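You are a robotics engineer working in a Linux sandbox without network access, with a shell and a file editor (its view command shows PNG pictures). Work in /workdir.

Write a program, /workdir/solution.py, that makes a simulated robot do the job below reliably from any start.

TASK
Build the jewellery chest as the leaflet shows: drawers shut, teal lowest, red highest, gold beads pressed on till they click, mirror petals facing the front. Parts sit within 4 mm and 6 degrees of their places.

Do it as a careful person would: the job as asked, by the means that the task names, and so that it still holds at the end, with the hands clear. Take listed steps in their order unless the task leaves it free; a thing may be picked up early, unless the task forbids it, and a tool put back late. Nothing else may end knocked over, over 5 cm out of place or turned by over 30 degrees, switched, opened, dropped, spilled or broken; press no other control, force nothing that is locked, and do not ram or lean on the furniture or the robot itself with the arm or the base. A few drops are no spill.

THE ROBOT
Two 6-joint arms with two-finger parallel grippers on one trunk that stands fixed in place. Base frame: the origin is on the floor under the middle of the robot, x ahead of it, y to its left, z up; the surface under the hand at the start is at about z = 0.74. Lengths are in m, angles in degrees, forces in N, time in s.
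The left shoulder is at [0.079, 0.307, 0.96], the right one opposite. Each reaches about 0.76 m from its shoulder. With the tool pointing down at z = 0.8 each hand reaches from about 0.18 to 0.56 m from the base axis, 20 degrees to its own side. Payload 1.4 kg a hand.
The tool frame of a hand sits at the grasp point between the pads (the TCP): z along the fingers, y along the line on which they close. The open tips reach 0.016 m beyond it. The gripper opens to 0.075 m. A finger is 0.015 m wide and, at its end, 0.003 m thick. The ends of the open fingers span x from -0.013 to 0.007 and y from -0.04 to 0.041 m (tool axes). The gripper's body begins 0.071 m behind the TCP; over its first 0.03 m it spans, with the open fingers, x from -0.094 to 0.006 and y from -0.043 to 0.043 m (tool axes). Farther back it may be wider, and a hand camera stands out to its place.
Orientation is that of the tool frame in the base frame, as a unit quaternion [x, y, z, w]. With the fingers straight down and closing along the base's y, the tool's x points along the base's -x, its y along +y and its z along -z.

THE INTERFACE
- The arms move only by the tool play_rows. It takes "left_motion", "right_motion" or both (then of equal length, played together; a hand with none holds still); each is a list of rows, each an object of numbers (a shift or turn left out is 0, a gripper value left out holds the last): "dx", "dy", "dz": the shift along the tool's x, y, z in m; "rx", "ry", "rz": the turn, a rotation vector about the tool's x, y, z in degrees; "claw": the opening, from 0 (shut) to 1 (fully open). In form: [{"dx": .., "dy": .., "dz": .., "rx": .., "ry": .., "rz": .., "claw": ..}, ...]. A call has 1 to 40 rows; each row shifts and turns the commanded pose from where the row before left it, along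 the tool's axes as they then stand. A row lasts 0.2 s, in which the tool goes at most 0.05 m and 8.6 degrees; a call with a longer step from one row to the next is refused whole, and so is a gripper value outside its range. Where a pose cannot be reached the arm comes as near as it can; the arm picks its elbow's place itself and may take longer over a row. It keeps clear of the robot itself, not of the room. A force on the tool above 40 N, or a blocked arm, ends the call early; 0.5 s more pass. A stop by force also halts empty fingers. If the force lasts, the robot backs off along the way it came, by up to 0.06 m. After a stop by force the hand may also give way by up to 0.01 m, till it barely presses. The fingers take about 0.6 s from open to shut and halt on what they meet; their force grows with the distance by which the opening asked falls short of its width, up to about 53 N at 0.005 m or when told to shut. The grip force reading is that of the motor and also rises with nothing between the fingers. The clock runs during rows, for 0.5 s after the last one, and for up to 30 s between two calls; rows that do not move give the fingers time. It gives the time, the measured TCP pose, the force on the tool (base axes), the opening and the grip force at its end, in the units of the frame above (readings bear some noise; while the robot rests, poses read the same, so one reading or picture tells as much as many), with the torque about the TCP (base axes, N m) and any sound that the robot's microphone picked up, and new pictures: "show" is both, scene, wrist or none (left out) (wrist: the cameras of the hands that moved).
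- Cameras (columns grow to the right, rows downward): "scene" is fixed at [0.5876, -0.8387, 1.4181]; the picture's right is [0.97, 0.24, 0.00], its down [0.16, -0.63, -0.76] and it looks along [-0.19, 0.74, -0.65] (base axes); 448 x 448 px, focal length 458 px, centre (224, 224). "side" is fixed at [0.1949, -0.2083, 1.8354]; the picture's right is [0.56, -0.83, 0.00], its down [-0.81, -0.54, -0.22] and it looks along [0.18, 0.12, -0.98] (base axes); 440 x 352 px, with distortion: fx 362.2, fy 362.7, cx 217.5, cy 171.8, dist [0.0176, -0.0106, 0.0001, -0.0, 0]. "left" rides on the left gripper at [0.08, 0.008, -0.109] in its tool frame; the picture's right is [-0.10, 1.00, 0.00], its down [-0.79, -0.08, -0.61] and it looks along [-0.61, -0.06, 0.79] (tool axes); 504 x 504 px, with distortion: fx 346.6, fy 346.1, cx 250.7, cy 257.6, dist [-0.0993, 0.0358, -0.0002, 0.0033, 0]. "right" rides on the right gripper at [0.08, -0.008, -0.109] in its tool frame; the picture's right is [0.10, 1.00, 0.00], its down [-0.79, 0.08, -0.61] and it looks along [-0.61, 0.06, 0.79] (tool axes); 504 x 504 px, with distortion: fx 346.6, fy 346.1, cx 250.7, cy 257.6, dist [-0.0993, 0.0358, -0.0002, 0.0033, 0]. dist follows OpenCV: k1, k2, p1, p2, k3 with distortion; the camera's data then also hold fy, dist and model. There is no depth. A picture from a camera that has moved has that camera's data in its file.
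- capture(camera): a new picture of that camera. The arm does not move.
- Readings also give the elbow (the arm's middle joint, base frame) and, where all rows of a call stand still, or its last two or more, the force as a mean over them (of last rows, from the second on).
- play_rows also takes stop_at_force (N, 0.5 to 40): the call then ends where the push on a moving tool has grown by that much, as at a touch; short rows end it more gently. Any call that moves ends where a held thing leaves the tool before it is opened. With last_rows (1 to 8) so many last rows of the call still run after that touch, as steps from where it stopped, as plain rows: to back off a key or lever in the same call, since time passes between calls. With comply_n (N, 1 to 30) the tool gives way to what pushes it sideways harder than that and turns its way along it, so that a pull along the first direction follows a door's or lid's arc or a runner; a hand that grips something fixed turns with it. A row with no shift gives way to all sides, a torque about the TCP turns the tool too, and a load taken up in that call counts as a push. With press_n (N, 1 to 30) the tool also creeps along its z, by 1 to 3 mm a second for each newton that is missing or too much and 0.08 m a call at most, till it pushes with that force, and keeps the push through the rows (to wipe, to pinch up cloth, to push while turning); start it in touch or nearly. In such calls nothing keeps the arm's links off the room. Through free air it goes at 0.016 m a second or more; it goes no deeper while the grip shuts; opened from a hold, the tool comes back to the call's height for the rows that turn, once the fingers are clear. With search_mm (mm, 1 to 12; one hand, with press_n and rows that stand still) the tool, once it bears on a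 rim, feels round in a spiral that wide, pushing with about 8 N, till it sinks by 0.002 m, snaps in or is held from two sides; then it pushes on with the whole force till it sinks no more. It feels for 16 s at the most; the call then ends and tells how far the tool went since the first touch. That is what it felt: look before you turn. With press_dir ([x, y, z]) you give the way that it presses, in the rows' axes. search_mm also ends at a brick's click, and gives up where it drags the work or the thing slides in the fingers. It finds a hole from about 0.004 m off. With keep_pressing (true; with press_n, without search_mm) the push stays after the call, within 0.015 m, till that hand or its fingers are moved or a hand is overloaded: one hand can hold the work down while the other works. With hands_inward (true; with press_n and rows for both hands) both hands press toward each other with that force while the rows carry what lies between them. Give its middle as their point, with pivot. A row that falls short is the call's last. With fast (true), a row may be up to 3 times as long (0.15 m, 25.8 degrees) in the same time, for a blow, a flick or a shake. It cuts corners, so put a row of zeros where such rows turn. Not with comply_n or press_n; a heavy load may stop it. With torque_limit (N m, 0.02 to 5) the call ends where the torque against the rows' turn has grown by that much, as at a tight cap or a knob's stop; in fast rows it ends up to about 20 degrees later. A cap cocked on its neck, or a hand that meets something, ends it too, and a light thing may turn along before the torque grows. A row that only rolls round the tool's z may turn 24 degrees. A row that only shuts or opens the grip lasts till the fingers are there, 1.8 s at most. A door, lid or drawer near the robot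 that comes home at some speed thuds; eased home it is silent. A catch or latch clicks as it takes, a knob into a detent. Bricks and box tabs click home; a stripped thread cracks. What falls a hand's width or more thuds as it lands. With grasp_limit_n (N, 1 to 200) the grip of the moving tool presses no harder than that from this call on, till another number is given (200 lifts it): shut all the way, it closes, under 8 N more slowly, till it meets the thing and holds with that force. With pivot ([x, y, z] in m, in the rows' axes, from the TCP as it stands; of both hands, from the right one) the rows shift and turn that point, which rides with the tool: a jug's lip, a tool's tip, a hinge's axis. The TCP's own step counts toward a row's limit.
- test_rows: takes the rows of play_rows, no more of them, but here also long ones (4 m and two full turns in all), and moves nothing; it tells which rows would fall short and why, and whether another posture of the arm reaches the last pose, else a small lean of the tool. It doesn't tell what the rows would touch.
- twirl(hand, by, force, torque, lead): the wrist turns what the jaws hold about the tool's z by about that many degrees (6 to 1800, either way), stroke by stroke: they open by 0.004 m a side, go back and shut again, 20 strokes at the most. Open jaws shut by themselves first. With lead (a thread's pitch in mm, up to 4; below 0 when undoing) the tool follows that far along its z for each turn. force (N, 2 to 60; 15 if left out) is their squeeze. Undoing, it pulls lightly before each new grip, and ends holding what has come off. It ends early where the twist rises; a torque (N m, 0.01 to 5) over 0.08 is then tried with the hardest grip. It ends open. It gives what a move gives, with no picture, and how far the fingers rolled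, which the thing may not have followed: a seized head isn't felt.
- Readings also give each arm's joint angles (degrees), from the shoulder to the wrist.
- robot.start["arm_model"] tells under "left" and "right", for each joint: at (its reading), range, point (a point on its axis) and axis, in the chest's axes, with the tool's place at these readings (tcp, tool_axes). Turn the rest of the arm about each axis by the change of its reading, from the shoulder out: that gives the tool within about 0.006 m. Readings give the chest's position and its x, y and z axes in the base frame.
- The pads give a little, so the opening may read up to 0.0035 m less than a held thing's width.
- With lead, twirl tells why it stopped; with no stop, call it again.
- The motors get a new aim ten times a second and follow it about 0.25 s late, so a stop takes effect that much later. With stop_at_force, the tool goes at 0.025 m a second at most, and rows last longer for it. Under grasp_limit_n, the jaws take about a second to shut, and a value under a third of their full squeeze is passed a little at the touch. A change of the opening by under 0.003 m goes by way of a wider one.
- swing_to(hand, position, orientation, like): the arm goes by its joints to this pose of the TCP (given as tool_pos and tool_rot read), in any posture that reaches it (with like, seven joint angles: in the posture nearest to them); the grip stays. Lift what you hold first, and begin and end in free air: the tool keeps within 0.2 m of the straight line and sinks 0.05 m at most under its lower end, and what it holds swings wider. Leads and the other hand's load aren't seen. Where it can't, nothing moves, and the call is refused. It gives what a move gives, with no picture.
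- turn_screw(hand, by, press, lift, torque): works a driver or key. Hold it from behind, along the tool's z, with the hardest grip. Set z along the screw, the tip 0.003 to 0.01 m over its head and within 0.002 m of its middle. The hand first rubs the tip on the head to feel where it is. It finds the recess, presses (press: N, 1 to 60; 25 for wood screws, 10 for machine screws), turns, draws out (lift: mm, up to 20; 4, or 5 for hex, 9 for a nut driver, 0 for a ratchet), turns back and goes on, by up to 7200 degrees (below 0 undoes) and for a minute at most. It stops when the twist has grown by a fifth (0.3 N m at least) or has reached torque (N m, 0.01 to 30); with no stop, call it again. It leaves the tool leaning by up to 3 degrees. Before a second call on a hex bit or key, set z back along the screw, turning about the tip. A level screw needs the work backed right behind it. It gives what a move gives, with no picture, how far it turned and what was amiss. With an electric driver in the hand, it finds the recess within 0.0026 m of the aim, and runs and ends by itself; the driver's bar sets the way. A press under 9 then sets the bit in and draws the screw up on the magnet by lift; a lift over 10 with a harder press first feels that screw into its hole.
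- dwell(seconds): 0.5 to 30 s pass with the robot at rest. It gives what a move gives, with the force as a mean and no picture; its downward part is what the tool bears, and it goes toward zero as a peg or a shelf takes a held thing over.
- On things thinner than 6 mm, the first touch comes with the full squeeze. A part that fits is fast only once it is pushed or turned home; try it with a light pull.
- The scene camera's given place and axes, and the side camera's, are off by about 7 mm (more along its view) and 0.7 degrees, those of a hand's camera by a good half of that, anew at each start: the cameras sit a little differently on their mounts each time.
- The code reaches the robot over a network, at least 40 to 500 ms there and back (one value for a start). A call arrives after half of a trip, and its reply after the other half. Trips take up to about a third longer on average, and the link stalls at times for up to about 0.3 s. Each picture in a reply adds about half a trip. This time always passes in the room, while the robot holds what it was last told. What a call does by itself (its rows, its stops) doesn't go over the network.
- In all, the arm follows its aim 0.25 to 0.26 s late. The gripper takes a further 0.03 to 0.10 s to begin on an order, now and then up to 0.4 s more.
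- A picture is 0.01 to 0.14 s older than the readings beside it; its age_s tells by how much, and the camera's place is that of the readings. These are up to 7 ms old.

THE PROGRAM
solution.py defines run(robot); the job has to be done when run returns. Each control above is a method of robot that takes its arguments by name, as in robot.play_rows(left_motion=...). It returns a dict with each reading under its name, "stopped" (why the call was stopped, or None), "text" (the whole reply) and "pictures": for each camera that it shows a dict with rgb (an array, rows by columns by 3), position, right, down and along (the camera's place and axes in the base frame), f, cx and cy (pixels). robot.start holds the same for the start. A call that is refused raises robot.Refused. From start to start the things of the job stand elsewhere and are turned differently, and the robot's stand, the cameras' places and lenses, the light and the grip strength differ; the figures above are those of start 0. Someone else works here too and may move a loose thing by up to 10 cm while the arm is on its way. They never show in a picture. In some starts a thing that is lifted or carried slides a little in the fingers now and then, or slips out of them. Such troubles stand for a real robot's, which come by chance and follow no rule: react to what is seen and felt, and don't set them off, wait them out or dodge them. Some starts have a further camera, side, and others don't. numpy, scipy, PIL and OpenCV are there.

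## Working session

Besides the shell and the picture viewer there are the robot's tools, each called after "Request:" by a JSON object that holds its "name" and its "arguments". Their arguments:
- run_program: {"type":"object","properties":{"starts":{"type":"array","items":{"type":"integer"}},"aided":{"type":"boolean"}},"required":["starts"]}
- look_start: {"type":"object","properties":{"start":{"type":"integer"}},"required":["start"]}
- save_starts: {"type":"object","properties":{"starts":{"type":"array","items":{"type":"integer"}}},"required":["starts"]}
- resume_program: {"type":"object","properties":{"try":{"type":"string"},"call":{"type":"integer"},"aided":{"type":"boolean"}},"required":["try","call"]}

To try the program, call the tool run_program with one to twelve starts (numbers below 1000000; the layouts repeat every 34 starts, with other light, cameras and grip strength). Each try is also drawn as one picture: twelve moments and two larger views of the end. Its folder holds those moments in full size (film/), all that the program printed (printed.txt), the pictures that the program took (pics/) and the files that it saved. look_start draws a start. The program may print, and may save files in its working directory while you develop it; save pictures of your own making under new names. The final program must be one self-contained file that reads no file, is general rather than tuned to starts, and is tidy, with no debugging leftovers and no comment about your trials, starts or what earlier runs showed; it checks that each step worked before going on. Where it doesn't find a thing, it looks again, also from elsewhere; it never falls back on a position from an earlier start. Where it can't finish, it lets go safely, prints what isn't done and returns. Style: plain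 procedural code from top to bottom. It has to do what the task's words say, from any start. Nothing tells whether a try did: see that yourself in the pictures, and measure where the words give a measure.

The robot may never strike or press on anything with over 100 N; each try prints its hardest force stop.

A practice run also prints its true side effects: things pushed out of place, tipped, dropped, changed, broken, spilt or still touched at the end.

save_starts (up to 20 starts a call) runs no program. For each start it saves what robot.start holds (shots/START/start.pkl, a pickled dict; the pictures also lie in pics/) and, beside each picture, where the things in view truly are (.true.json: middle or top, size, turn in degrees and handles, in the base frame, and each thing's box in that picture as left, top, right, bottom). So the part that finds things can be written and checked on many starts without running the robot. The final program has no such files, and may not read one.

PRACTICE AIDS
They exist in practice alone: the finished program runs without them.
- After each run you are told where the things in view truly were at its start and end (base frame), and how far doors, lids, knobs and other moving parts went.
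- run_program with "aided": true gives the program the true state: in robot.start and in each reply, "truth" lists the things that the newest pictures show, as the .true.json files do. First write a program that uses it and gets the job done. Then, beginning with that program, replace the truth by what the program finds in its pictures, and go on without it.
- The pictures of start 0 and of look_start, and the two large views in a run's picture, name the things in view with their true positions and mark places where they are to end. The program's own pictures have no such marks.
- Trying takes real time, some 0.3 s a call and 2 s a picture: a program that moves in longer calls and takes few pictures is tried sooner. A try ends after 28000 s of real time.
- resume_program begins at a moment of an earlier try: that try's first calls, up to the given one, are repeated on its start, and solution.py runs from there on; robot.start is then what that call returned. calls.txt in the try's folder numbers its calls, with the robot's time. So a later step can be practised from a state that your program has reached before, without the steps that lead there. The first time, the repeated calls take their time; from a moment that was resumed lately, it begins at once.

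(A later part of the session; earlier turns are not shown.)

View /workdir/tmp/a.png

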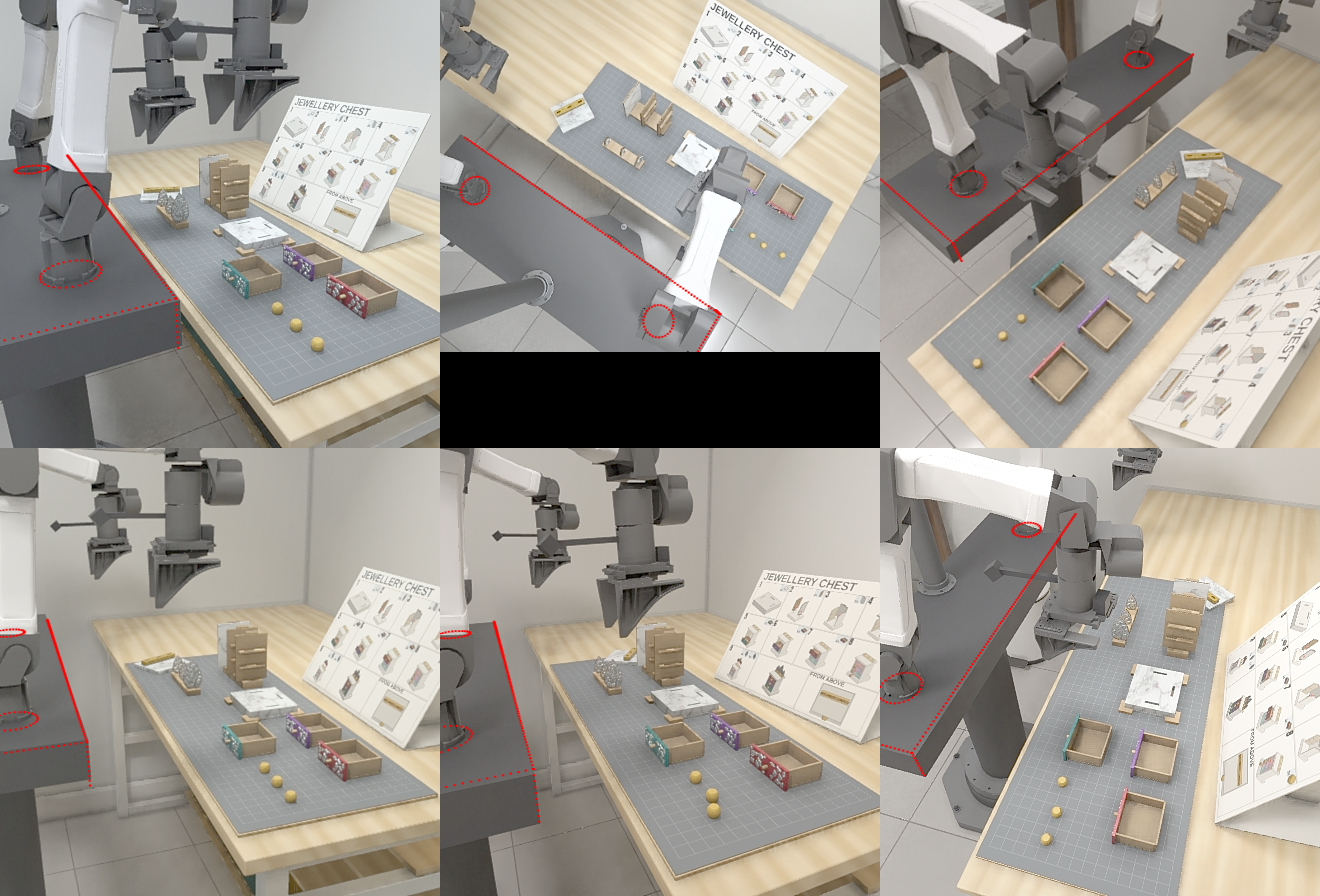

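```bash
cd /workdir && wc -l src/*.py && cat src/a_geom.py src/b_arm.py src/e_parts.py
```

```text
   84 src/a_geom.py
  121 src/b_arm.py
  119 src/c_view.py
  102 src/d_shape.py
   81 src/e_parts.py
  236 src/f_move.py
  143 src/g_look.py
  129 src/h_fit.py
   99 src/i_find.py
   36 src/j_survey.py
  160 src/k_plan.py
  265 src/l_act.py
   72 src/m_run.py
 1647 total
import numpy as np
import cv2
from scipy import ndimage
from scipy.spatial import ConvexHull
from scipy.spatial.transform import Rotation

# Lengths are in mm, angles in degrees, poses are 4 x 4 matrices.  The work frame is that of the
# project board: the origin lies on its surface under the middle of the plinth's jig, x points
# away from the robot and z up.

HANDS = ("left", "right")
OTHER = {"left": "right", "right": "left"}
X, Y, Z = np.eye(3)


# ---------------------------------------------------------------- poses (single or stacked)

def turn(vector):
    """Rotation matrix of a rotation vector."""
    vector = np.array(vector, float)
    return Rotation.from_rotvec(vector.reshape(-1, 3), degrees=True).as_matrix().reshape(vector.shape + (3,))


def turn_of(R):
    """Rotation vector of a rotation matrix."""
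    return Rotation.from_matrix(R[..., :3, :3].reshape(-1, 3, 3)).as_rotvec(degrees=True).reshape(R.shape[:-2] + (3,))


def pose(position=(0, 0, 0), R=np.eye(3)):
    position = np.asarray(position, float)
    T = np.zeros(np.broadcast_shapes(position.shape[:-1], R.shape[:-2]) + (4, 4))
    T[..., :3, :3], T[..., :3, 3], T[..., 3, 3] = R, position, 1
    return T


def inverse(T):
    return np.linalg.inv(T)


def apply(T, points):
    points = np.asarray(points, float)
    return points @ T[..., :3, :3].swapaxes(-1, -2) + (T[..., :3, 3] if T.ndim == 2 else T[..., None, :3, 3])


def shifted(T, shift):
    return pose(T[..., :3, 3] + shift, T[..., :3, :3])


def nudged(T, step):
    """T shifted by step[:3] and turned about its own origin by step[3:], in the outer axes."""
    step = np.asarray(step, float)
    return pose(T[..., :3, 3] + step[..., :3], turn(step[..., 3:]) @ T[..., :3, :3])


def difference(A, B):
    """The step that nudges B to A."""
    return np.concatenate([A[..., :3, 3] - B[..., :3, 3],
                           turn_of(A[..., :3, :3] @ B[..., :3, :3].swapaxes(-1, -2))], -1)


def length(vector):
    return np.linalg.norm(vector, axis=-1)


def unit(vector):
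    return vector / length(vector)[..., None]


def cross(a, b):
    """Cross product along the last axis; much quicker than numpy's for small arrays."""
    return a[..., [1, 2, 0]] * b[..., [2, 0, 1]] - a[..., [2, 0, 1]] * b[..., [1, 2, 0]]


def tool_pose(position, yaw=0.0, pitch=0.0, roll=0.0):
    """Fingers down, pitched away from the hand camera, then turned about the vertical."""
    return pose(position, turn(Z * yaw) @ turn(-Y * pitch) @ turn(X * roll) @ np.diag([-1.0, 1, -1]))


def part_pose(position, yaw=0.0):
    return pose(position, turn(Z * yaw))


def yaw_of(T):
    return float(np.degrees(np.arctan2(T[1, 0], T[0, 0])))


# ---------------------------------------------------------------- the arms and their errors

# Joint angles count from the posture with the upper arm upright and the forearm and the fingers
# pointing ahead.  LINKS leads from each joint to the next in that posture, and last to the TCP.
AXES = np.array([Z, Y, Y, Y, Z, X])
LINKS = np.array([[20, 0, 0], [0, 0, 264], [245, 0, 60], [74, 0, 0], [0, 0, 0], [166.3, 0, -44]])
TOOL = turn(Y * 90)
# The elbow is kept well bent: nearly straight, it is not where its reading says.
LIMITS = np.array([[-140, 140], [-88, 118], [-54, 85], [-88, 88], [-88, 88], [-118, 118]])
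STRAIGHT_ELBOW = -76.2

# What is learnt about an arm from its camera's pictures, with its spread before the first one:
# joint offsets, sag per N m, place and tilt of the arm's base, and the camera's seat on the hand.
OFFSET, SAG, BASE, SEAT = slice(0, 6), slice(6, 12), slice(12, 18), slice(18, 24)
USUAL_ERROR = np.r_[np.zeros(6), 0, 0.04, 0.08, 0.3, 1.0, 0, np.zeros(12)]
ERROR_SPREAD = np.r_[0.7, 0.8, 0.8, 3.5, 2, 3, 0.001, 0.04, 0.06, 0.3, 0.5, 0.001,
                     80, 100, 8, 0.5, 1.0, 1.5, 4, 4, 4, 0.4, 0.4, 0.4]


def new_arm(start, hand):
    chest = pose(1000 * np.array(start["chest position"]), np.array(start["chest axes"], float).T)
    foot = apply(chest, 1000 * np.array(start["arm_model"][hand]["point"][0]) * [1, 1, 0])
    reading = read_pose(start, hand)
    return {"name": hand, "foot": pose(foot, turn(turn_of(chest))), "board": np.eye(4),
            "camera": inverse(reading) @ given_pose(start["pictures"][hand]),
            "error": USUAL_ERROR.copy(), "usual": USUAL_ERROR.copy(), "doubt": np.diag(ERROR_SPREAD ** 2),
            "spread": ERROR_SPREAD.copy(), "sightings": []}


def read_pose(reply, hand):
    return pose(1000 * np.array(reply[hand + "_tool_pos"]), Rotation.from_quat(reply[hand + "_tool_rot"]).as_matrix())


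def given_pose(picture):
    axes = np.array([picture["right"], picture["down"], picture["along"]], float).T
    return pose(1000 * np.array(picture["position"], float), turn(turn_of(axes)))


def forward(base, q):
    """Tool pose at joint angles q, and the pose of each link with its origin in its joint."""
    turns, T, links = pose(R=turn(np.asarray(q)[..., None] * AXES)), base, []
    for i in range(6):
        links.append(T @ turns[..., i, :, :])
        T = links[-1] @ pose(LINKS[i])
    return T @ pose(R=TOOL), np.stack(links, -3)


def joints_for(base, T):
    """Joint angles for a tool pose.  Beyond reach the elbow's angle goes on past straight."""
    T = inverse(base) @ T @ pose(R=TOOL.T) @ pose(-LINKS[5])
    x, y, z = np.moveaxis(T[..., :3, 3], -1, 0)
    swivel = np.degrees(np.arctan2(y, x))
    R = turn(-swivel[..., None] * Z) @ T[..., :3, :3]
    dip, side = np.arctan2(-R[..., 2, 0], R[..., 0, 0]), np.arcsin(np.clip(R[..., 1, 0], -1, 1))
    roll = np.arctan2(-R[..., 1, 2], R[..., 1, 1])
    out, up = np.hypot(x, y) - LINKS[0, 0] - LINKS[3, 0] * np.cos(dip), z + LINKS[3, 0] * np.sin(dip)
    upper, fore = length(LINKS[1]), length(LINKS[2])
    cosine = (out ** 2 + up ** 2 - upper ** 2 - fore ** 2) / (2 * upper * fore)
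    bend = np.arccos(np.clip(cosine, -1, 1))
    shoulder = np.degrees(np.arctan2(out, up) - np.arctan2(fore * np.sin(bend), upper + fore * np.cos(bend)))
    elbow = np.degrees(bend) + STRAIGHT_ELBOW
    return np.stack([swivel, shoulder, elbow - 100 * np.maximum(cosine - 1, 0), np.degrees(dip) - shoulder - elbow,
                     np.degrees(side), np.degrees(roll)], -1)


def gravity_torques(q):
    tool, links = forward(np.eye(4), q)
    points, axes = links[..., :3, 3], (links[..., :3, :3] @ AXES[..., None])[..., 0]
    shares = np.array([[0, .5, .5, 0, 0, 0], [0, 0, .5, .5, 0, 0], [0, 0, 0, .3, .7, 0], [0, 0, 0, 0, 0, 1]])
    centres = np.concatenate([shares @ points, apply(tool, [[-40, 0, -90]])], -2)
    borne = np.triu(np.ones((6, 5)), -1) * 9.81 * np.array([1.3, 1.0, 0.4, 0.4, 0.6])
    return (axes * cross(borne @ centres - borne.sum(1)[:, None] * points, -Z)).sum(-1) / 1000


def true_base(arm):
    return inverse(arm["board"]) @ nudged(arm["foot"], arm["error"][BASE])


def bend_of(arm, q):
    """How far the joints truly are from their readings."""
    return arm["error"][OFFSET] + arm["error"][SAG] * gravity_torques(q)


def camera_seat(arm):
    return nudged(np.eye(4), arm["error"][SEAT]) @ arm["camera"]


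def twists(points, axes, at):
    """Shift of the point `at` and turn, per degree about each of the axes (as columns)."""
    return np.vstack([np.radians(cross(axes, at - points)).T, axes.T])


def true_camera(arm, q):
    """The camera's pose in the work frame at joint angles as read, and its slopes by the errors."""
    base = true_base(arm)
    tool, links = forward(base, q + bend_of(arm, q))
    camera = tool @ camera_seat(arm)
    by_joint = twists(links[:, :3, 3], (links[:, :3, :3] @ AXES[..., None])[..., 0], camera[:3, 3])
    outer = inverse(arm["board"])[:3, :3]
    by_base, by_seat = (np.hstack([np.vstack([R, 0 * R]), twists(T[None, :3, 3], R.T, camera[:3, 3])])
                        for T, R in ((base, outer), (tool, tool[:3, :3])))
    return camera, np.hstack([by_joint, by_joint * gravity_torques(q), by_base, by_seat])


def learn_errors(arm):
    """Fits the arm's errors to all sightings: camera poses found on the board, with their weights."""
    for _ in range(4):
        H = np.diag(arm["spread"] ** -2.0)
        g = H @ (arm["usual"] - arm["error"])
        for q, seen, weight in arm["sightings"]:
            camera, A = true_camera(arm, q)
            miss = difference(seen, camera)
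            trust = 1 / (1 + miss @ weight @ miss / 30) if len(arm["sightings"]) > 4 else 1
            H, g = H + trust * A.T @ weight @ A, g + trust * A.T @ weight @ miss
        step = np.linalg.solve(H, g)
        arm["error"] = arm["error"] + step
        if np.abs(step).max() < 0.2:
            break
    arm["doubt"] = np.linalg.inv(H)


# ---------------------------------------------------------------- the kit and the hands

def jig_shape():
    arms = (((53, 64), (41, 70)), ((35, 53), (59, 70)))
    return new_shape([("card", box(a * np.array(x), b * np.array(y), (0, 10))) for x, y in arms for a in (-1, 1) for b in (-1, 1)]
                     + [("card", box((2, 52), (122, 264), (0, 17))), ("card", box((-129, -97), (122, 264), (0, 13)))])


def plinth_shape():
    slots = [((-13.5, 16.5), (41.35, 46.65)), ((-13.5, 16.5), (-46.65, -41.35)), ((34.35, 39.65), (-15, 15))]
    return new_shape([("marble", box((-52, 52), (-58, 58), (0, 22)))], [("slot", box(x, y, (21.95, 22.05))) for x, y in slots])


def tab(half, root, tip):
    """A tab that tapers on all sides towards its tip."""
    return "card", np.vstack([box((-half, half), (-2.4, 2.4), (root, tip + 3 * np.sign(root - tip))),
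                              box((1.7 - half, half - 1.7), (-0.5, 0.5), (tip,))])


def panel_shape(half, runners):
    pieces = [("faced", box((-half, half), (-2.5, 2.5), (0, 108.5))), tab(14.5, 0, -15), tab(14.5, 108.5, 115.5)]
    return new_shape(pieces + [("card", box((-31, 31), (-9.5, -2.5), (z - 4, z))) for z in runners])


def top_shape():
    return new_shape([("marble", box((-47, 47), (-55, 55), (0, 11))), ("gold", box((9, 27), (-50, 50), (11, 22)))],
                     [("slot", box((15.25, 20.75), (y - 6.5, y + 6.5), (21.95, 22.05))) for y in (-36.5, 0, 36.5)])


def drawer_shape(colour):
    sides = [np.array([[x, side * y, z] for x, y in ((0, 37), (0, 40), (63, 40), (66.5, 37.5), (66.5, 37)) for z in (0.5, 30.5)])
             for side in (-1, 1)]
    peg = apply(pose((-5, 0, 16.5), turn(-Y * 90)), lathed([(3, 0), (3, 8), (2, 9.5)], 8))
    return new_shape([(colour, box((-5, 0), (-45, 45), (0, 33))), ("card", box((63.5, 66.5), (-37, 37), (0.5, 30.5))),
                      ("card", box((0, 63.5), (-37, 37), (0.5, 3.5))), ("card", peg)] + [("card", side) for side in sides])


def petal_shape(scale):
    outline = scale * np.array([(10, 0), (15, 2.5), (18.5, 6.5), (20.5, 12.5), (21.3, 20), (20.5, 31.5), (18, 41.5),
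                                (13.5, 51.5), (7, 61.5), (0.3, 69)])
    return new_shape([("faced", plate(outline, (-3, 2.5))), tab(6, 0, -10.5)])


def finger_pieces(side, gap=0):
    """From sections of (height, far side, thickness); the side towards the camera is straight."""
    sections = [np.array([[x, side * (y + gap / 2), z] for x in (far, 6.3) for y in (0, thick)])
                for z, far, thick in ((16, -5, 1.6), (-3, -20, 5), (-23, -36, 11), (-42, -58, 20), (-60, -88, 23))]
    return [("hand", np.vstack(pair)) for pair in zip(sections[:-1], sections[1:])]


SHAPES = {
    "jig": jig_shape(), "plinth": plinth_shape(), "side": panel_shape(38, (36, 72)), "back": panel_shape(40.5, ()),
    "top": top_shape(), "teal": drawer_shape("teal"), "purple": drawer_shape("purple"), "red": drawer_shape("red"),
    "bead": new_shape([("gold", lathed([(5.7, -7.5), (8, -4.5), (9, -1.5), (9, 1.5), (8, 4.5), (5.7, 7.5)]))], step=1.2),
    "tall": petal_shape(1.0), "short": petal_shape(0.66),
}
FINGERS = {side: new_shape(finger_pieces(side), step=3.5) for side in (-1, 1)}
PALM = new_shape([("hand", box((-94, 8), (-44, 44), (-82, -60))), ("hand", box((-78, -10), (-33, 33), (-200, -82)))], step=7)
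MOUNT = new_shape([("hand", box((-10, 76), (-13, 13), (-124, -112))), ("hand", box((76, 104), (-20, 20), (-130, -101)))], step=6)

FOREARM = new_shape([("hand", np.vstack([box((-35, 30), (-36, 36), (-35, 75)), box((215, 280), (-36, 36), (25, 95))]))], step=9)
WRIST = new_shape([("hand", box((0, 108), (-36, 36), (-35, 92)))], step=8)
TRUNK = new_shape([("hand", box((-200, 100), (-430, 430), (-300, -60))), ("hand", box((-200, 0), (-130, 130), (-60, 800)))]
                  + [("hand", box((-90, 90), (y - 90, y + 90), (-60, 30))) for y in (-300, 300)], step=100)
TABLE = new_shape([("card", box((-230, 500), (-700, 700), (-60, 0))),
                   ("card", np.vstack([box((122, 390), (-340, 340), (0,)), box((240, 330), (-340, 340), (262,))]))], step=100)

# Where the kit is laid out: kind, place and turn.  Each part is looked for before it is touched.
LAYOUT = {
    "jig": ("jig", (0, 0, 0), 0), "plinth": ("plinth", (0, 0, 0), 0),
    "first side panel": ("side", (27, 135, 17.5), 0), "second side panel": ("side", (27, 193, 17.5), 0),
    "back panel": ("back", (27, 251, 17.5), 0),
    "tall petal": ("tall", (-113, 135, 13), 0), "first short petal": ("short", (-113, 193, 13), 0),
    "second short petal": ("short", (-113, 251, 13), 0),
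    "teal drawer": ("teal", (-128, -165, 0), 0), "purple drawer": ("purple", (2, -165, 0), 0), "red drawer": ("red", (2, -295, 0), 0),
}
# The parts that lie about freely, and where the search for them begins.
STREWN = {"top": ("top", (-60, 370, 0), 0), "first bead": ("bead", (-108, -265, 7.5), 0),
          "second bead": ("bead", (-108, -315, 7.5), 0), "third bead": ("bead", (-108, -365, 7.5), 0)}
```

```bash
cd /workdir && cat src/f_move.py src/g_look.py
```

```text
# ---------------------------------------------------------------- the state of the work

def new_world(robot):
    """A part's pose is in the work frame, or in the tool frame of the hand that holds it.

    A part that is "known" is kept clear of; it is "sure" once it has been seen there."""
    world = {"robot": robot, "chance": np.random.default_rng(0), "arms": {hand: new_arm(robot.start, hand) for hand in HANDS},
             "parts": {name: {"kind": kind, "shape": SHAPES[kind], "pose": part_pose(place, yaw), "holder": None,
                              "known": name in LAYOUT, "sure": name in ("jig", "plinth")} for name, (kind, place, yaw) in {**LAYOUT, **STREWN}.items()}}
    note(world, robot.start)
    for arm in world["arms"].values():
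        arm.update(aim=arm["q"], bias=np.zeros(6), local=np.eye(4), board=pose((500, 0, 748)))
    return world


def note(world, reply):
    world["reply"] = reply
    for hand, arm in world["arms"].items():
        arm["q"], arm["gap"] = joints_for(arm["foot"], read_pose(reply, hand)), 1000 * reply[hand + "_finger_gap"]
    return reply


def tool_at(arm, q=None):
    """The tool's true pose in the work frame at joint angles as read, by default the present ones."""
    q = arm["q"] if q is None else q
    return forward(arm["local"] @ true_base(arm), q + bend_of(arm, q))[0]


def joints_to(arm, T):
    """The joint readings at which the tool truly is at T."""
    q = joints_for(arm["local"] @ true_base(arm), T)
    return q - bend_of(arm, q - bend_of(arm, q))


def joint_margin(arm, q):
    """Degrees to the nearest joint limit, by the readings or truly."""
    return np.min([np.minimum(each - LIMITS[:, 0], LIMITS[:, 1] - each).min(-1) for each in (q, q + bend_of(arm, q))], 0)


def pose_of(world, name):
    part = world["parts"][name]
    return part["pose"] if part["holder"] is None else tool_at(world["arms"][part["holder"]]) @ part["pose"]


def held_by(world, hand):
    return [name for name, part in world["parts"].items() if part["holder"] == hand]


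def part_bodies(world, but=()):
    return [(part["shape"], pose_of(world, name)) for name, part in world["parts"].items() if part["known"] and name not in but]


def between_arms(world):
    return np.mean([true_base(arm)[:3, 3] for arm in world["arms"].values()], 0)


def obstacles(world, but=()):
    return [(TABLE, np.eye(4)), (TRUNK, pose(between_arms(world)))] + part_bodies(world, but)


def hand_bodies(T, gap):
    return [(PALM, T)] + [(FINGERS[side], T @ pose(Y * side * gap / 2)) for side in (-1, 1)] + [(MOUNT, T)]


def arm_bodies(arm, q=None, gap=None, as_read=False):
    q = arm["q"] if q is None else q
    tool, links = forward(arm["foot"], q) if as_read else forward(arm["local"] @ true_base(arm), q + bend_of(arm, q))
    return hand_bodies(tool, arm["gap"] if gap is None else gap) + [(FOREARM, links[..., 2, :, :]), (WRIST, links[..., 3, :, :])]


def skin_of(bodies, stride=1):
    return np.concatenate([apply(T, shape["skin"][::stride]) for shape, T in bodies], -2)


def room(arm, q, gap, bodies, load=(), enough=30, stride=1):
    """How clear of the bodies the arm and its load stay, for each of these postures; a stride makes it a quick guess."""
    own = arm_bodies(arm, q, gap)
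    tool, corners = own[0][1], np.vstack([apply(T, shape["corners"]) for shape, T in bodies])[::stride]
    return np.minimum(clearance(skin_of(own + [(shape, tool @ T) for shape, T in load], stride), bodies, enough).min(-1),
                      clearance(apply(inverse(tool), corners), hand_bodies(np.eye(4), gap) + list(load), enough).min(-1))


def leeway(arm, q, other, other_q, enough=30, stride=1):
    """How far these postures are from where the robot's own guard, going by the readings, parts the arms."""
    own, others = arm_bodies(arm, q, as_read=True), arm_bodies(other, other_q, as_read=True)
    return np.minimum(clearance(skin_of(own, stride), others[4:], enough + 15).min(-1),
                      clearance(skin_of(own[4:], stride), others[:3], enough + 15).min(-1)) - 15


def free_room(world, hand, q, gap, **fineness):
    """How clear of everything, the other arm included, this arm and what it holds stay."""
    arm, other, held = world["arms"][hand], world["arms"][OTHER[hand]], held_by(world, hand)
    load = [(world["parts"][name]["shape"], world["parts"][name]["pose"]) for name in held]
    return np.minimum(room(arm, q, gap, obstacles(world, held) + arm_bodies(other), load, **fineness),
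                      leeway(arm, q, other, other["q"], **fineness))


# ---------------------------------------------------------------- moving

# By this much each joint's command has to lead before the joint follows.  An arm's "aim" is its
# command in joint angles, and its "bias" the lead that it needs besides, against its weight.
FRICTION = np.array([0.2, 0.5, 0.6, 0.6, 0.4, 0.4])


def paced(arm, corners, speed):
    """Joint angles row by row along a path in joint space, easing in and out; speed in mm a row, for all legs or for each."""
    dense = np.vstack([np.linspace(a, b, 12, endpoint=False) for a, b in zip(corners[:-1], corners[1:])] + [corners[-1]])
    poses = forward(arm["foot"], dense)[0]
    steps = difference(poses[1:], poses[:-1])
    spans = np.maximum(length(steps[:, :3]), 5.5 * length(steps[:, 3:])).reshape(-1, 12)
    rows = np.r_[0, np.cumsum(spans / np.reshape(speed, (-1, 1)) + 1e-9)]
    count = int(np.ceil(rows[-1])) + (2 if rows[-1] > 2 else 0)
    shares = np.cumsum(np.minimum(np.minimum(np.arange(count), np.arange(count)[::-1]) + 1, 3))
    return np.stack([np.interp(shares / shares[-1] * rows[-1], rows, column) for column in dense.T], 1)


def play(world, hand, aims, claw=None, **options):
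    """Commands these joint angles, one a row.  Tells whether all rows were played."""
    arm = world["arms"][hand]
    for first in range(0, len(aims), 40):
        chunk = np.array(aims[first:first + 40])
        poses = forward(arm["foot"], np.vstack([arm["aim"], chunk]))[0]
        rows = [dict(zip(("dx", "dy", "dz", "rx", "ry", "rz"), map(float, np.r_[step[:3, 3] / 1000, turn_of(step)])))
                for step in inverse(poses[:-1]) @ poses[1:]]
        if claw is not None:
            rows[0]["claw"] = float(np.clip(claw / 75, 0, 1))
        reply = note(world, world["robot"].play_rows(**{hand + "_motion": rows}, **options))
        if reply["stopped"] or "short by" in reply["text"]:
            arm["aim"], arm["stray"] = arm["q"] + (0 if "measured one" in reply["text"] else arm["bias"]), True
            return False
        arm["aim"] = chunk[-1]
    return True


def set_claw(world, hand, gap):
    play(world, hand, [world["arms"][hand]["aim"]] * 3, gap)


def resync(world, hand):
    """Sets the commanded pose anew to where the hand is; for free air only."""
    arm = world["arms"][hand]
    T = forward(arm["foot"], arm["q"])[0]
    arm["aim"], arm["stray"] = arm["q"], False
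    note(world, world["robot"].swing_to(hand=hand, position=(T[:3, 3] / 1000).tolist(), like=world["reply"][hand + "_joint angles"],
                                        orientation=Rotation.from_matrix(T[:3, :3]).as_quat().tolist()))


def glide(world, hand, T, speed=10):
    """Moves the tool straight to T, leading each joint by its friction."""
    arm = world["arms"][hand]
    way = joints_to(arm, nudged(tool_at(arm), np.linspace(0, 1, 7)[:, None] * difference(T, tool_at(arm))))
    lead = arm["bias"] + FRICTION * np.clip(np.diff(way, axis=0) / 0.02, -1, 1)
    return play(world, hand, paced(arm, np.vstack([arm["aim"], way[0] + lead[0], way[1:] + lead]), speed))


def stroke(world, hand, T, way, back, beyond=0.0):
    """Draws back from T and comes forward along the way, so that each joint stops from a known side."""
    arm = world["arms"][hand]
    start, end = joints_to(arm, shifted(T, np.outer([-back, beyond], way)))
    lead = FRICTION * np.where(end - start > -0.02, 1, -1)
    drawn = paced(arm, np.array([arm["aim"], start + arm["bias"] - 1.8 * lead]), 14)
    forth = np.linspace(start, end, 2 + int((back + beyond) / 6)) + arm["bias"] + lead
    return play(world, hand, np.vstack([drawn, drawn[-1], forth]))


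def arrive(world, hand, T, way, back, within):
    """Strokes up to T until the tool stops that near it, learning the arm's bias meanwhile.  Backs off if blocked."""
    arm = world["arms"][hand]
    for gain in (1.0, 0.7, 0.6, 0.5, 0.5):
        if not stroke(world, hand, T, way, back):
            return False
        miss = difference(tool_at(arm), T)
        if length(miss[:3]) > 13:
            glide(world, hand, shifted(tool_at(arm), -back * way))
            return False
        close = length(miss[:3]) < within and length(miss[3:]) < 0.8
        arm["bias"] = arm["bias"] + (0.5 if close else gain) * np.clip(joints_to(arm, T) - arm["q"], -2, 2)
        if close:
            break
    return length(miss[:3]) < 2 * within + 1


def within_limits(q):
    return np.clip(q, LIMITS[:, 0] + 5, LIMITS[:, 1] - 5)


def way_out(world, hand, q, gap):
    """Postures that lead from this one, in short steps, away from what is near."""
    arm, way, spare = world["arms"][hand], [q], free_room(world, hand, q[None], gap, enough=70, stride=2)[0]
    while spare < 55 and len(way) < 8:
        shifts = max(20, 0.8 * spare) * unit(world["chance"].normal(size=(30, 3)) + 0.3 * Z)
        tried = within_limits(joints_to(arm, shifted(tool_at(arm, way[-1]), shifts)))
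        found = free_room(world, hand, tried, gap, enough=70, stride=3)
        best = np.argmax(found + 0.15 * shifts[:, 2])
        if found[best] < spare - 3:
            break
        way, spare = way + [tried[best]], found[best]
    return np.array(way)


def detour(world, hand, ends, gap):
    """Corners of a way between two postures that keeps well clear of things."""
    out, back = (way_out(world, hand, q, gap) for q in ends)
    sizes = np.linspace(0, 40, 36)
    swerves = sizes[:, None] * (world["chance"].normal(size=(36, 6)) * (0.3, 0.5, 0.6, 0.6, 0.3, 0.3) + (0, -0.8, 0.2, 0.4, 0, 0))
    middles = within_limits(np.linspace(out[-1], back[-1], 6)[[1, 4], None] + swerves)
    ways = np.vstack([np.linspace(out[-1], middles[0], 6)[1:], np.linspace(*middles, 10)[1:-1], np.linspace(middles[1], back[-1], 6)[:-1]])
    best = np.argmax(free_room(world, hand, ways, gap, enough=55, stride=7).min(0) - sizes / 3)
    return np.vstack([out, middles[:, best], back[::-1]])


def travel(world, hand, goal, claw=None):
    """Takes the arm through free air to these joint angles, the more slowly the nearer it comes to things."""
    arm = world["arms"][hand]
    gap, ends = max(arm["gap"], claw or 0), np.array([arm["q"], goal])
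    for wanted, growth in ((45, 0.3), (30, 0.1), (25, 0.05), (18, 0), (12, 0)):
        way = np.vstack([ends[0], paced(arm, ends if wanted > 40 else detour(world, hand, ends, gap), 14)])
        spare = free_room(world, hand, way, gap, enough=75, stride=2)
        from_ends = length(tool_at(arm, way)[:, None, :3, 3] - tool_at(arm, ends)[:, :3, 3])
        if (spare > np.minimum(wanted, (spare[[0, -1]] - 4 + growth * from_ends).min(1))).all():
            break
    else:
        return False
    if arm["stray"] and spare[0] > 15:
        resync(world, hand)
    arm["local"] = np.eye(4)
    speed = np.clip(ndimage.minimum_filter1d(spare, 3)[1:] / 1.7 - 2, 6, 42)
    rows = paced(arm, np.vstack([arm["aim"], way[1:] + arm["bias"]]), speed)
    return play(world, hand, np.vstack([rows, rows[-1]]), claw)


def park(world, hand):
    rest = np.array([20 if hand == "left" else -20, -15, 0, 75, 0, 0.0])
    return np.abs(world["arms"][hand]["q"] - rest).max() < 4 or travel(world, hand, rest)


# ---------------------------------------------------------------- looking

LOCAL_DOUBT = np.diag([0.8, 0.8, 0.5, 0.1, 0.1, 0.15]) ** 2


def add_tones(world, view, ground):
    """How like each of the kit's colours each pixel is, judged against the colour of the board."""
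    if ground is not None:
        world[view["camera"] + " ground"] = ground
    tone = view["log"] - world.get(view["camera"] + " ground", np.median(view["log"], (0, 1))).astype(np.float32)
    light, warm, green = tone.mean(2), tone[..., 0] - tone[..., 2], tone[..., 1] - tone[..., ::2].mean(2)
    plain = ramp(np.abs(green - 0.03), 0.17, 0.11)
    card, grey = plain * ramp(warm, 0.28, 0.42), plain * ramp(light + 2.5 * warm, 0.12, 0.32) * ramp(warm, 0.42, 0.28)
    view["like"] = {"card": card, "marble": grey, "faced": card + grey,
                    "white": ramp(light, 0.15, 0.4) * ramp(warm, 0.5, 0.35),
                    "gold": ramp(warm, 0.65, 0.82) * ramp(green, 0.08, 0.17),
                    "teal": ramp(green - warm, 0.18, 0.32) * ramp(green, 0.05, 0.11),
                    "purple": ramp(green, -0.09, -0.18) * ramp(warm, 0.35, 0.2),
                    "red": ramp(green, -0.1, -0.2) * ramp(warm, 0.25, 0.4)}


def ramp(values, low, high):
    return np.clip((values - low) / (high - low), 0, 1)


def silhouette(view, bodies):
    """A picture that is 1 where the bodies show."""
    image = np.zeros(view["rgb"].shape[:2], np.float32)
    for shape, T in bodies:
        for piece in shape["pieces"]:
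            corners = apply(T, piece)
            if ((corners - view["pose"][:3, 3]) @ view["pose"][:3, 2]).min() > 5:
                outline = cv2.convexHull(np.rint(8 * pixels_of(view, corners).clip(-3000, 3000)).astype(np.int32))
                cv2.fillConvexPoly(image, outline, 1, shift=3)
    return image


def whole_squares(view, spread):
    """The shift of the camera by whole squares that puts the plinth and its jig where they show."""
    white, wood = view["like"]["white"], view["like"]["card"]
    plinth, jig = (SHAPES[name]["faces"][SHAPES[name]["faces"][:, 1, 2] > 0.9, 0] for name in ("plinth", "jig"))
    around = np.array([[x, y, 0] for x in range(-95, 100, 6) for y in range(-100, 101, 6) if abs(x + 3) > 78 or abs(y) > 80], float)
    reach = np.arange(-np.ceil(3 * spread / GRID), np.ceil(3 * spread / GRID) + 1) * GRID
    shifts = np.array([[x, y, 0] for x in reach for y in reach])
    free = 1 - silhouette(view, view["hand"])
    scores = np.zeros(len(shifts))
    for points, image in ((plinth, white), (jig[np.abs(jig[:, 1]) < 80], wood), (around, 1 - np.maximum(white, wood))):
        pixels = pixels_of(view, points - shifts[:, None])
        seen = in_picture(view, pixels) * sample(free, pixels)
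        scores += (seen * (2 * sample(image, pixels) - 1)).mean(1)
    second, best = np.argsort(scores)[-2:]
    return shifts[best] if scores[best] > 0.8 and scores[best] > scores[second] + 0.3 else None


def place_view(world, view, T):
    """Takes T for the camera's pose, and with that for the pose of its hand."""
    arm = world["arms"][view["camera"]]
    arm["local"] = T @ inverse(true_camera(arm, arm["q"])[0])
    view.update(pose=T, hand=hand_bodies(tool_at(arm), arm["gap"])[:3])


def screens_in(world, view, but=()):
    return view["hand"] + arm_bodies(world["arms"][OTHER[view["camera"]]]) + part_bodies(world, but)


def look(world, hand):
    """A picture from this hand, placed by the board's grid; what that shows corrects the arm's model."""
    arm = world["arms"][hand]
    view = new_view(world["robot"].capture(camera=hand)["pictures"][hand])
    camera, A = true_camera(arm, arm["q"])
    view.update(camera=hand, placed=False, doubt=A @ arm["doubt"] @ A.T + LOCAL_DOUBT)
    place_view(world, view, arm["local"] @ camera)
    spread = np.sqrt(np.diag(view["doubt"]))
    pixels, normals = pale_lines(view)
    rays, eye = rays_of(view, pixels) @ view["pose"][:3, :3].T, view["pose"][:3, 3]
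    spots = eye + rays * eye[2] / np.maximum(-rays[:, 2:], 0.01)
    keep = (np.abs(spots[:, :2] - (-48, 0)) < (155, 405) + 2 * spread[:2]).all(1)
    keep[keep] = ~hidden(spots[keep], eye, screens_in(world, view) if spread[:2].max() < 10 else view["hand"], 1.0)
    pixels, normals = pixels[keep], normals[keep]
    found = grid_fit(view, pixels, normals, view["pose"], (max(2, spread[2]), max(0.4, spread[3:].max())))
    add_tones(world, view, np.median(sample(view["log"], pixels + 3.5 * normals), 0) if found else None)
    if found and spread[:2].max() > 4:
        place_view(world, view, found[0])
        shift = whole_squares(view, spread[:2].max())
        found = None if shift is None else (shifted(found[0], shift), found[1])
        place_view(world, view, camera)
    if found:
        seen, weight = found[0], found[1] / 4 + 1e-6 * np.eye(6)
        view["miss"] = miss = difference(seen, camera)
        if miss @ np.linalg.solve(np.linalg.inv(weight) + view["doubt"], miss) < 120:
            arm["sightings"].append((arm["q"], seen, np.linalg.inv(np.linalg.inv(weight) + LOCAL_DOUBT)))
            learn_errors(arm)
            view.update(placed=True, doubt=np.linalg.inv(weight + np.linalg.inv(view["doubt"])))
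            place_view(world, view, nudged(camera, view["doubt"] @ weight @ miss))
    return view


def viewpoint(world, hand, targets, heading=None, steep=55, distance=190, but=(), wanted=22, athwart=np.zeros(3), along=None):
    """Joint angles from which this hand's camera sees each group of points, as nearly as wished.

    It may be wished to look athwart one direction and along another, either way."""
    arm, targets = world["arms"][hand], np.array(targets, float, ndmin=3)
    middle, base = targets.mean((0, 1)), true_base(arm)[:3, 3]
    natural = np.degrees(np.arctan2(middle[1] - base[1], middle[0] - base[0]))
    azimuth, elevation, far, aside, above = world["chance"].uniform((-110, 0, 0, -25, 0), (110, 88, 0.8, 25, 26), (6000, 5)).T
    azimuth, towards = natural + azimuth, (turn((natural + azimuth)[:, None] * Z) @ turn(elevation[:, None] * Y))[..., 0]
    tools = pose(R=turn((azimuth + aside)[:, None] * Z) @ turn((elevation - above - 52)[:, None] * Y) @ tool_pose((0, 0, 0))[:3, :3])
    eyes = middle - distance * np.exp(far)[:, None] * towards
    tools = shifted(tools, eyes - (tools @ arm["camera"])[:, :3, 3])
    q, seen = joints_to(arm, tools), apply(inverse(tools @ arm["camera"])[:, None], targets)
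    across, down = np.moveaxis(seen[..., :2] / seen[..., 2:], -1, 0)
    in_view = (np.abs(across) < np.where(down < -0.13, 0.68, 0.24)) & (down > -0.68) & (down < 0.4)
    cost = (abs(azimuth - (natural if heading is None else heading)) / 40 + abs(elevation - steep) / 25 + 4 * far + abs(above - 14) / 30
            + 6 * (towards @ athwart) ** 2 + np.maximum(12 - joint_margin(arm, q), 0) / 8)
    if along is not None:
        cost += 8 * np.maximum(0.7 - np.abs(towards @ along), 0)
    least = cost + 10 * (1 - in_view.mean(2)).sum(1)
    usable = np.nonzero(joint_margin(arm, q) > 2)[0]
    usable, screens = usable[np.argsort(least[usable])][:800], part_bodies(world, but) + arm_bodies(world["arms"][OTHER[hand]])
    best = np.inf, None
    for batch in np.split(usable, range(100, len(usable), 100)):
        if len(batch) == 0 or least[batch[0]] > best[0] - 3 * len(targets):
            break
        for i in batch[free_room(world, hand, q[batch], 75, enough=wanted + 5, stride=7) > wanted + 2][:30]:
            shows = in_view[i] & ~hidden(targets.reshape(-1, 3), eyes[i], screens, -0.5).reshape(in_view[i].shape)
            total = cost[i] + 10 * (1 - shows.mean(1)).sum()
            if total < best[0] and free_room(world, hand, q[[i]], 75)[0] > wanted:
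                best = total, q[i]
    return best[1]


def outline_near(world, names, spot):
    """Some points on these parts' edges, mostly near the spot."""
    points = np.vstack([apply(pose_of(world, name), world["parts"][name]["shape"]["edges"][:, 0]) for name in names])
    near = np.exp(-length(points - spot) / 30)
    return world["chance"].choice(points, 30, p=near / near.sum())


def look_at(world, hand, targets, **wishes):
    goal = viewpoint(world, hand, targets, **wishes)
    return look(world, hand) if goal is not None and travel(world, hand, goal, claw=75) else None
```

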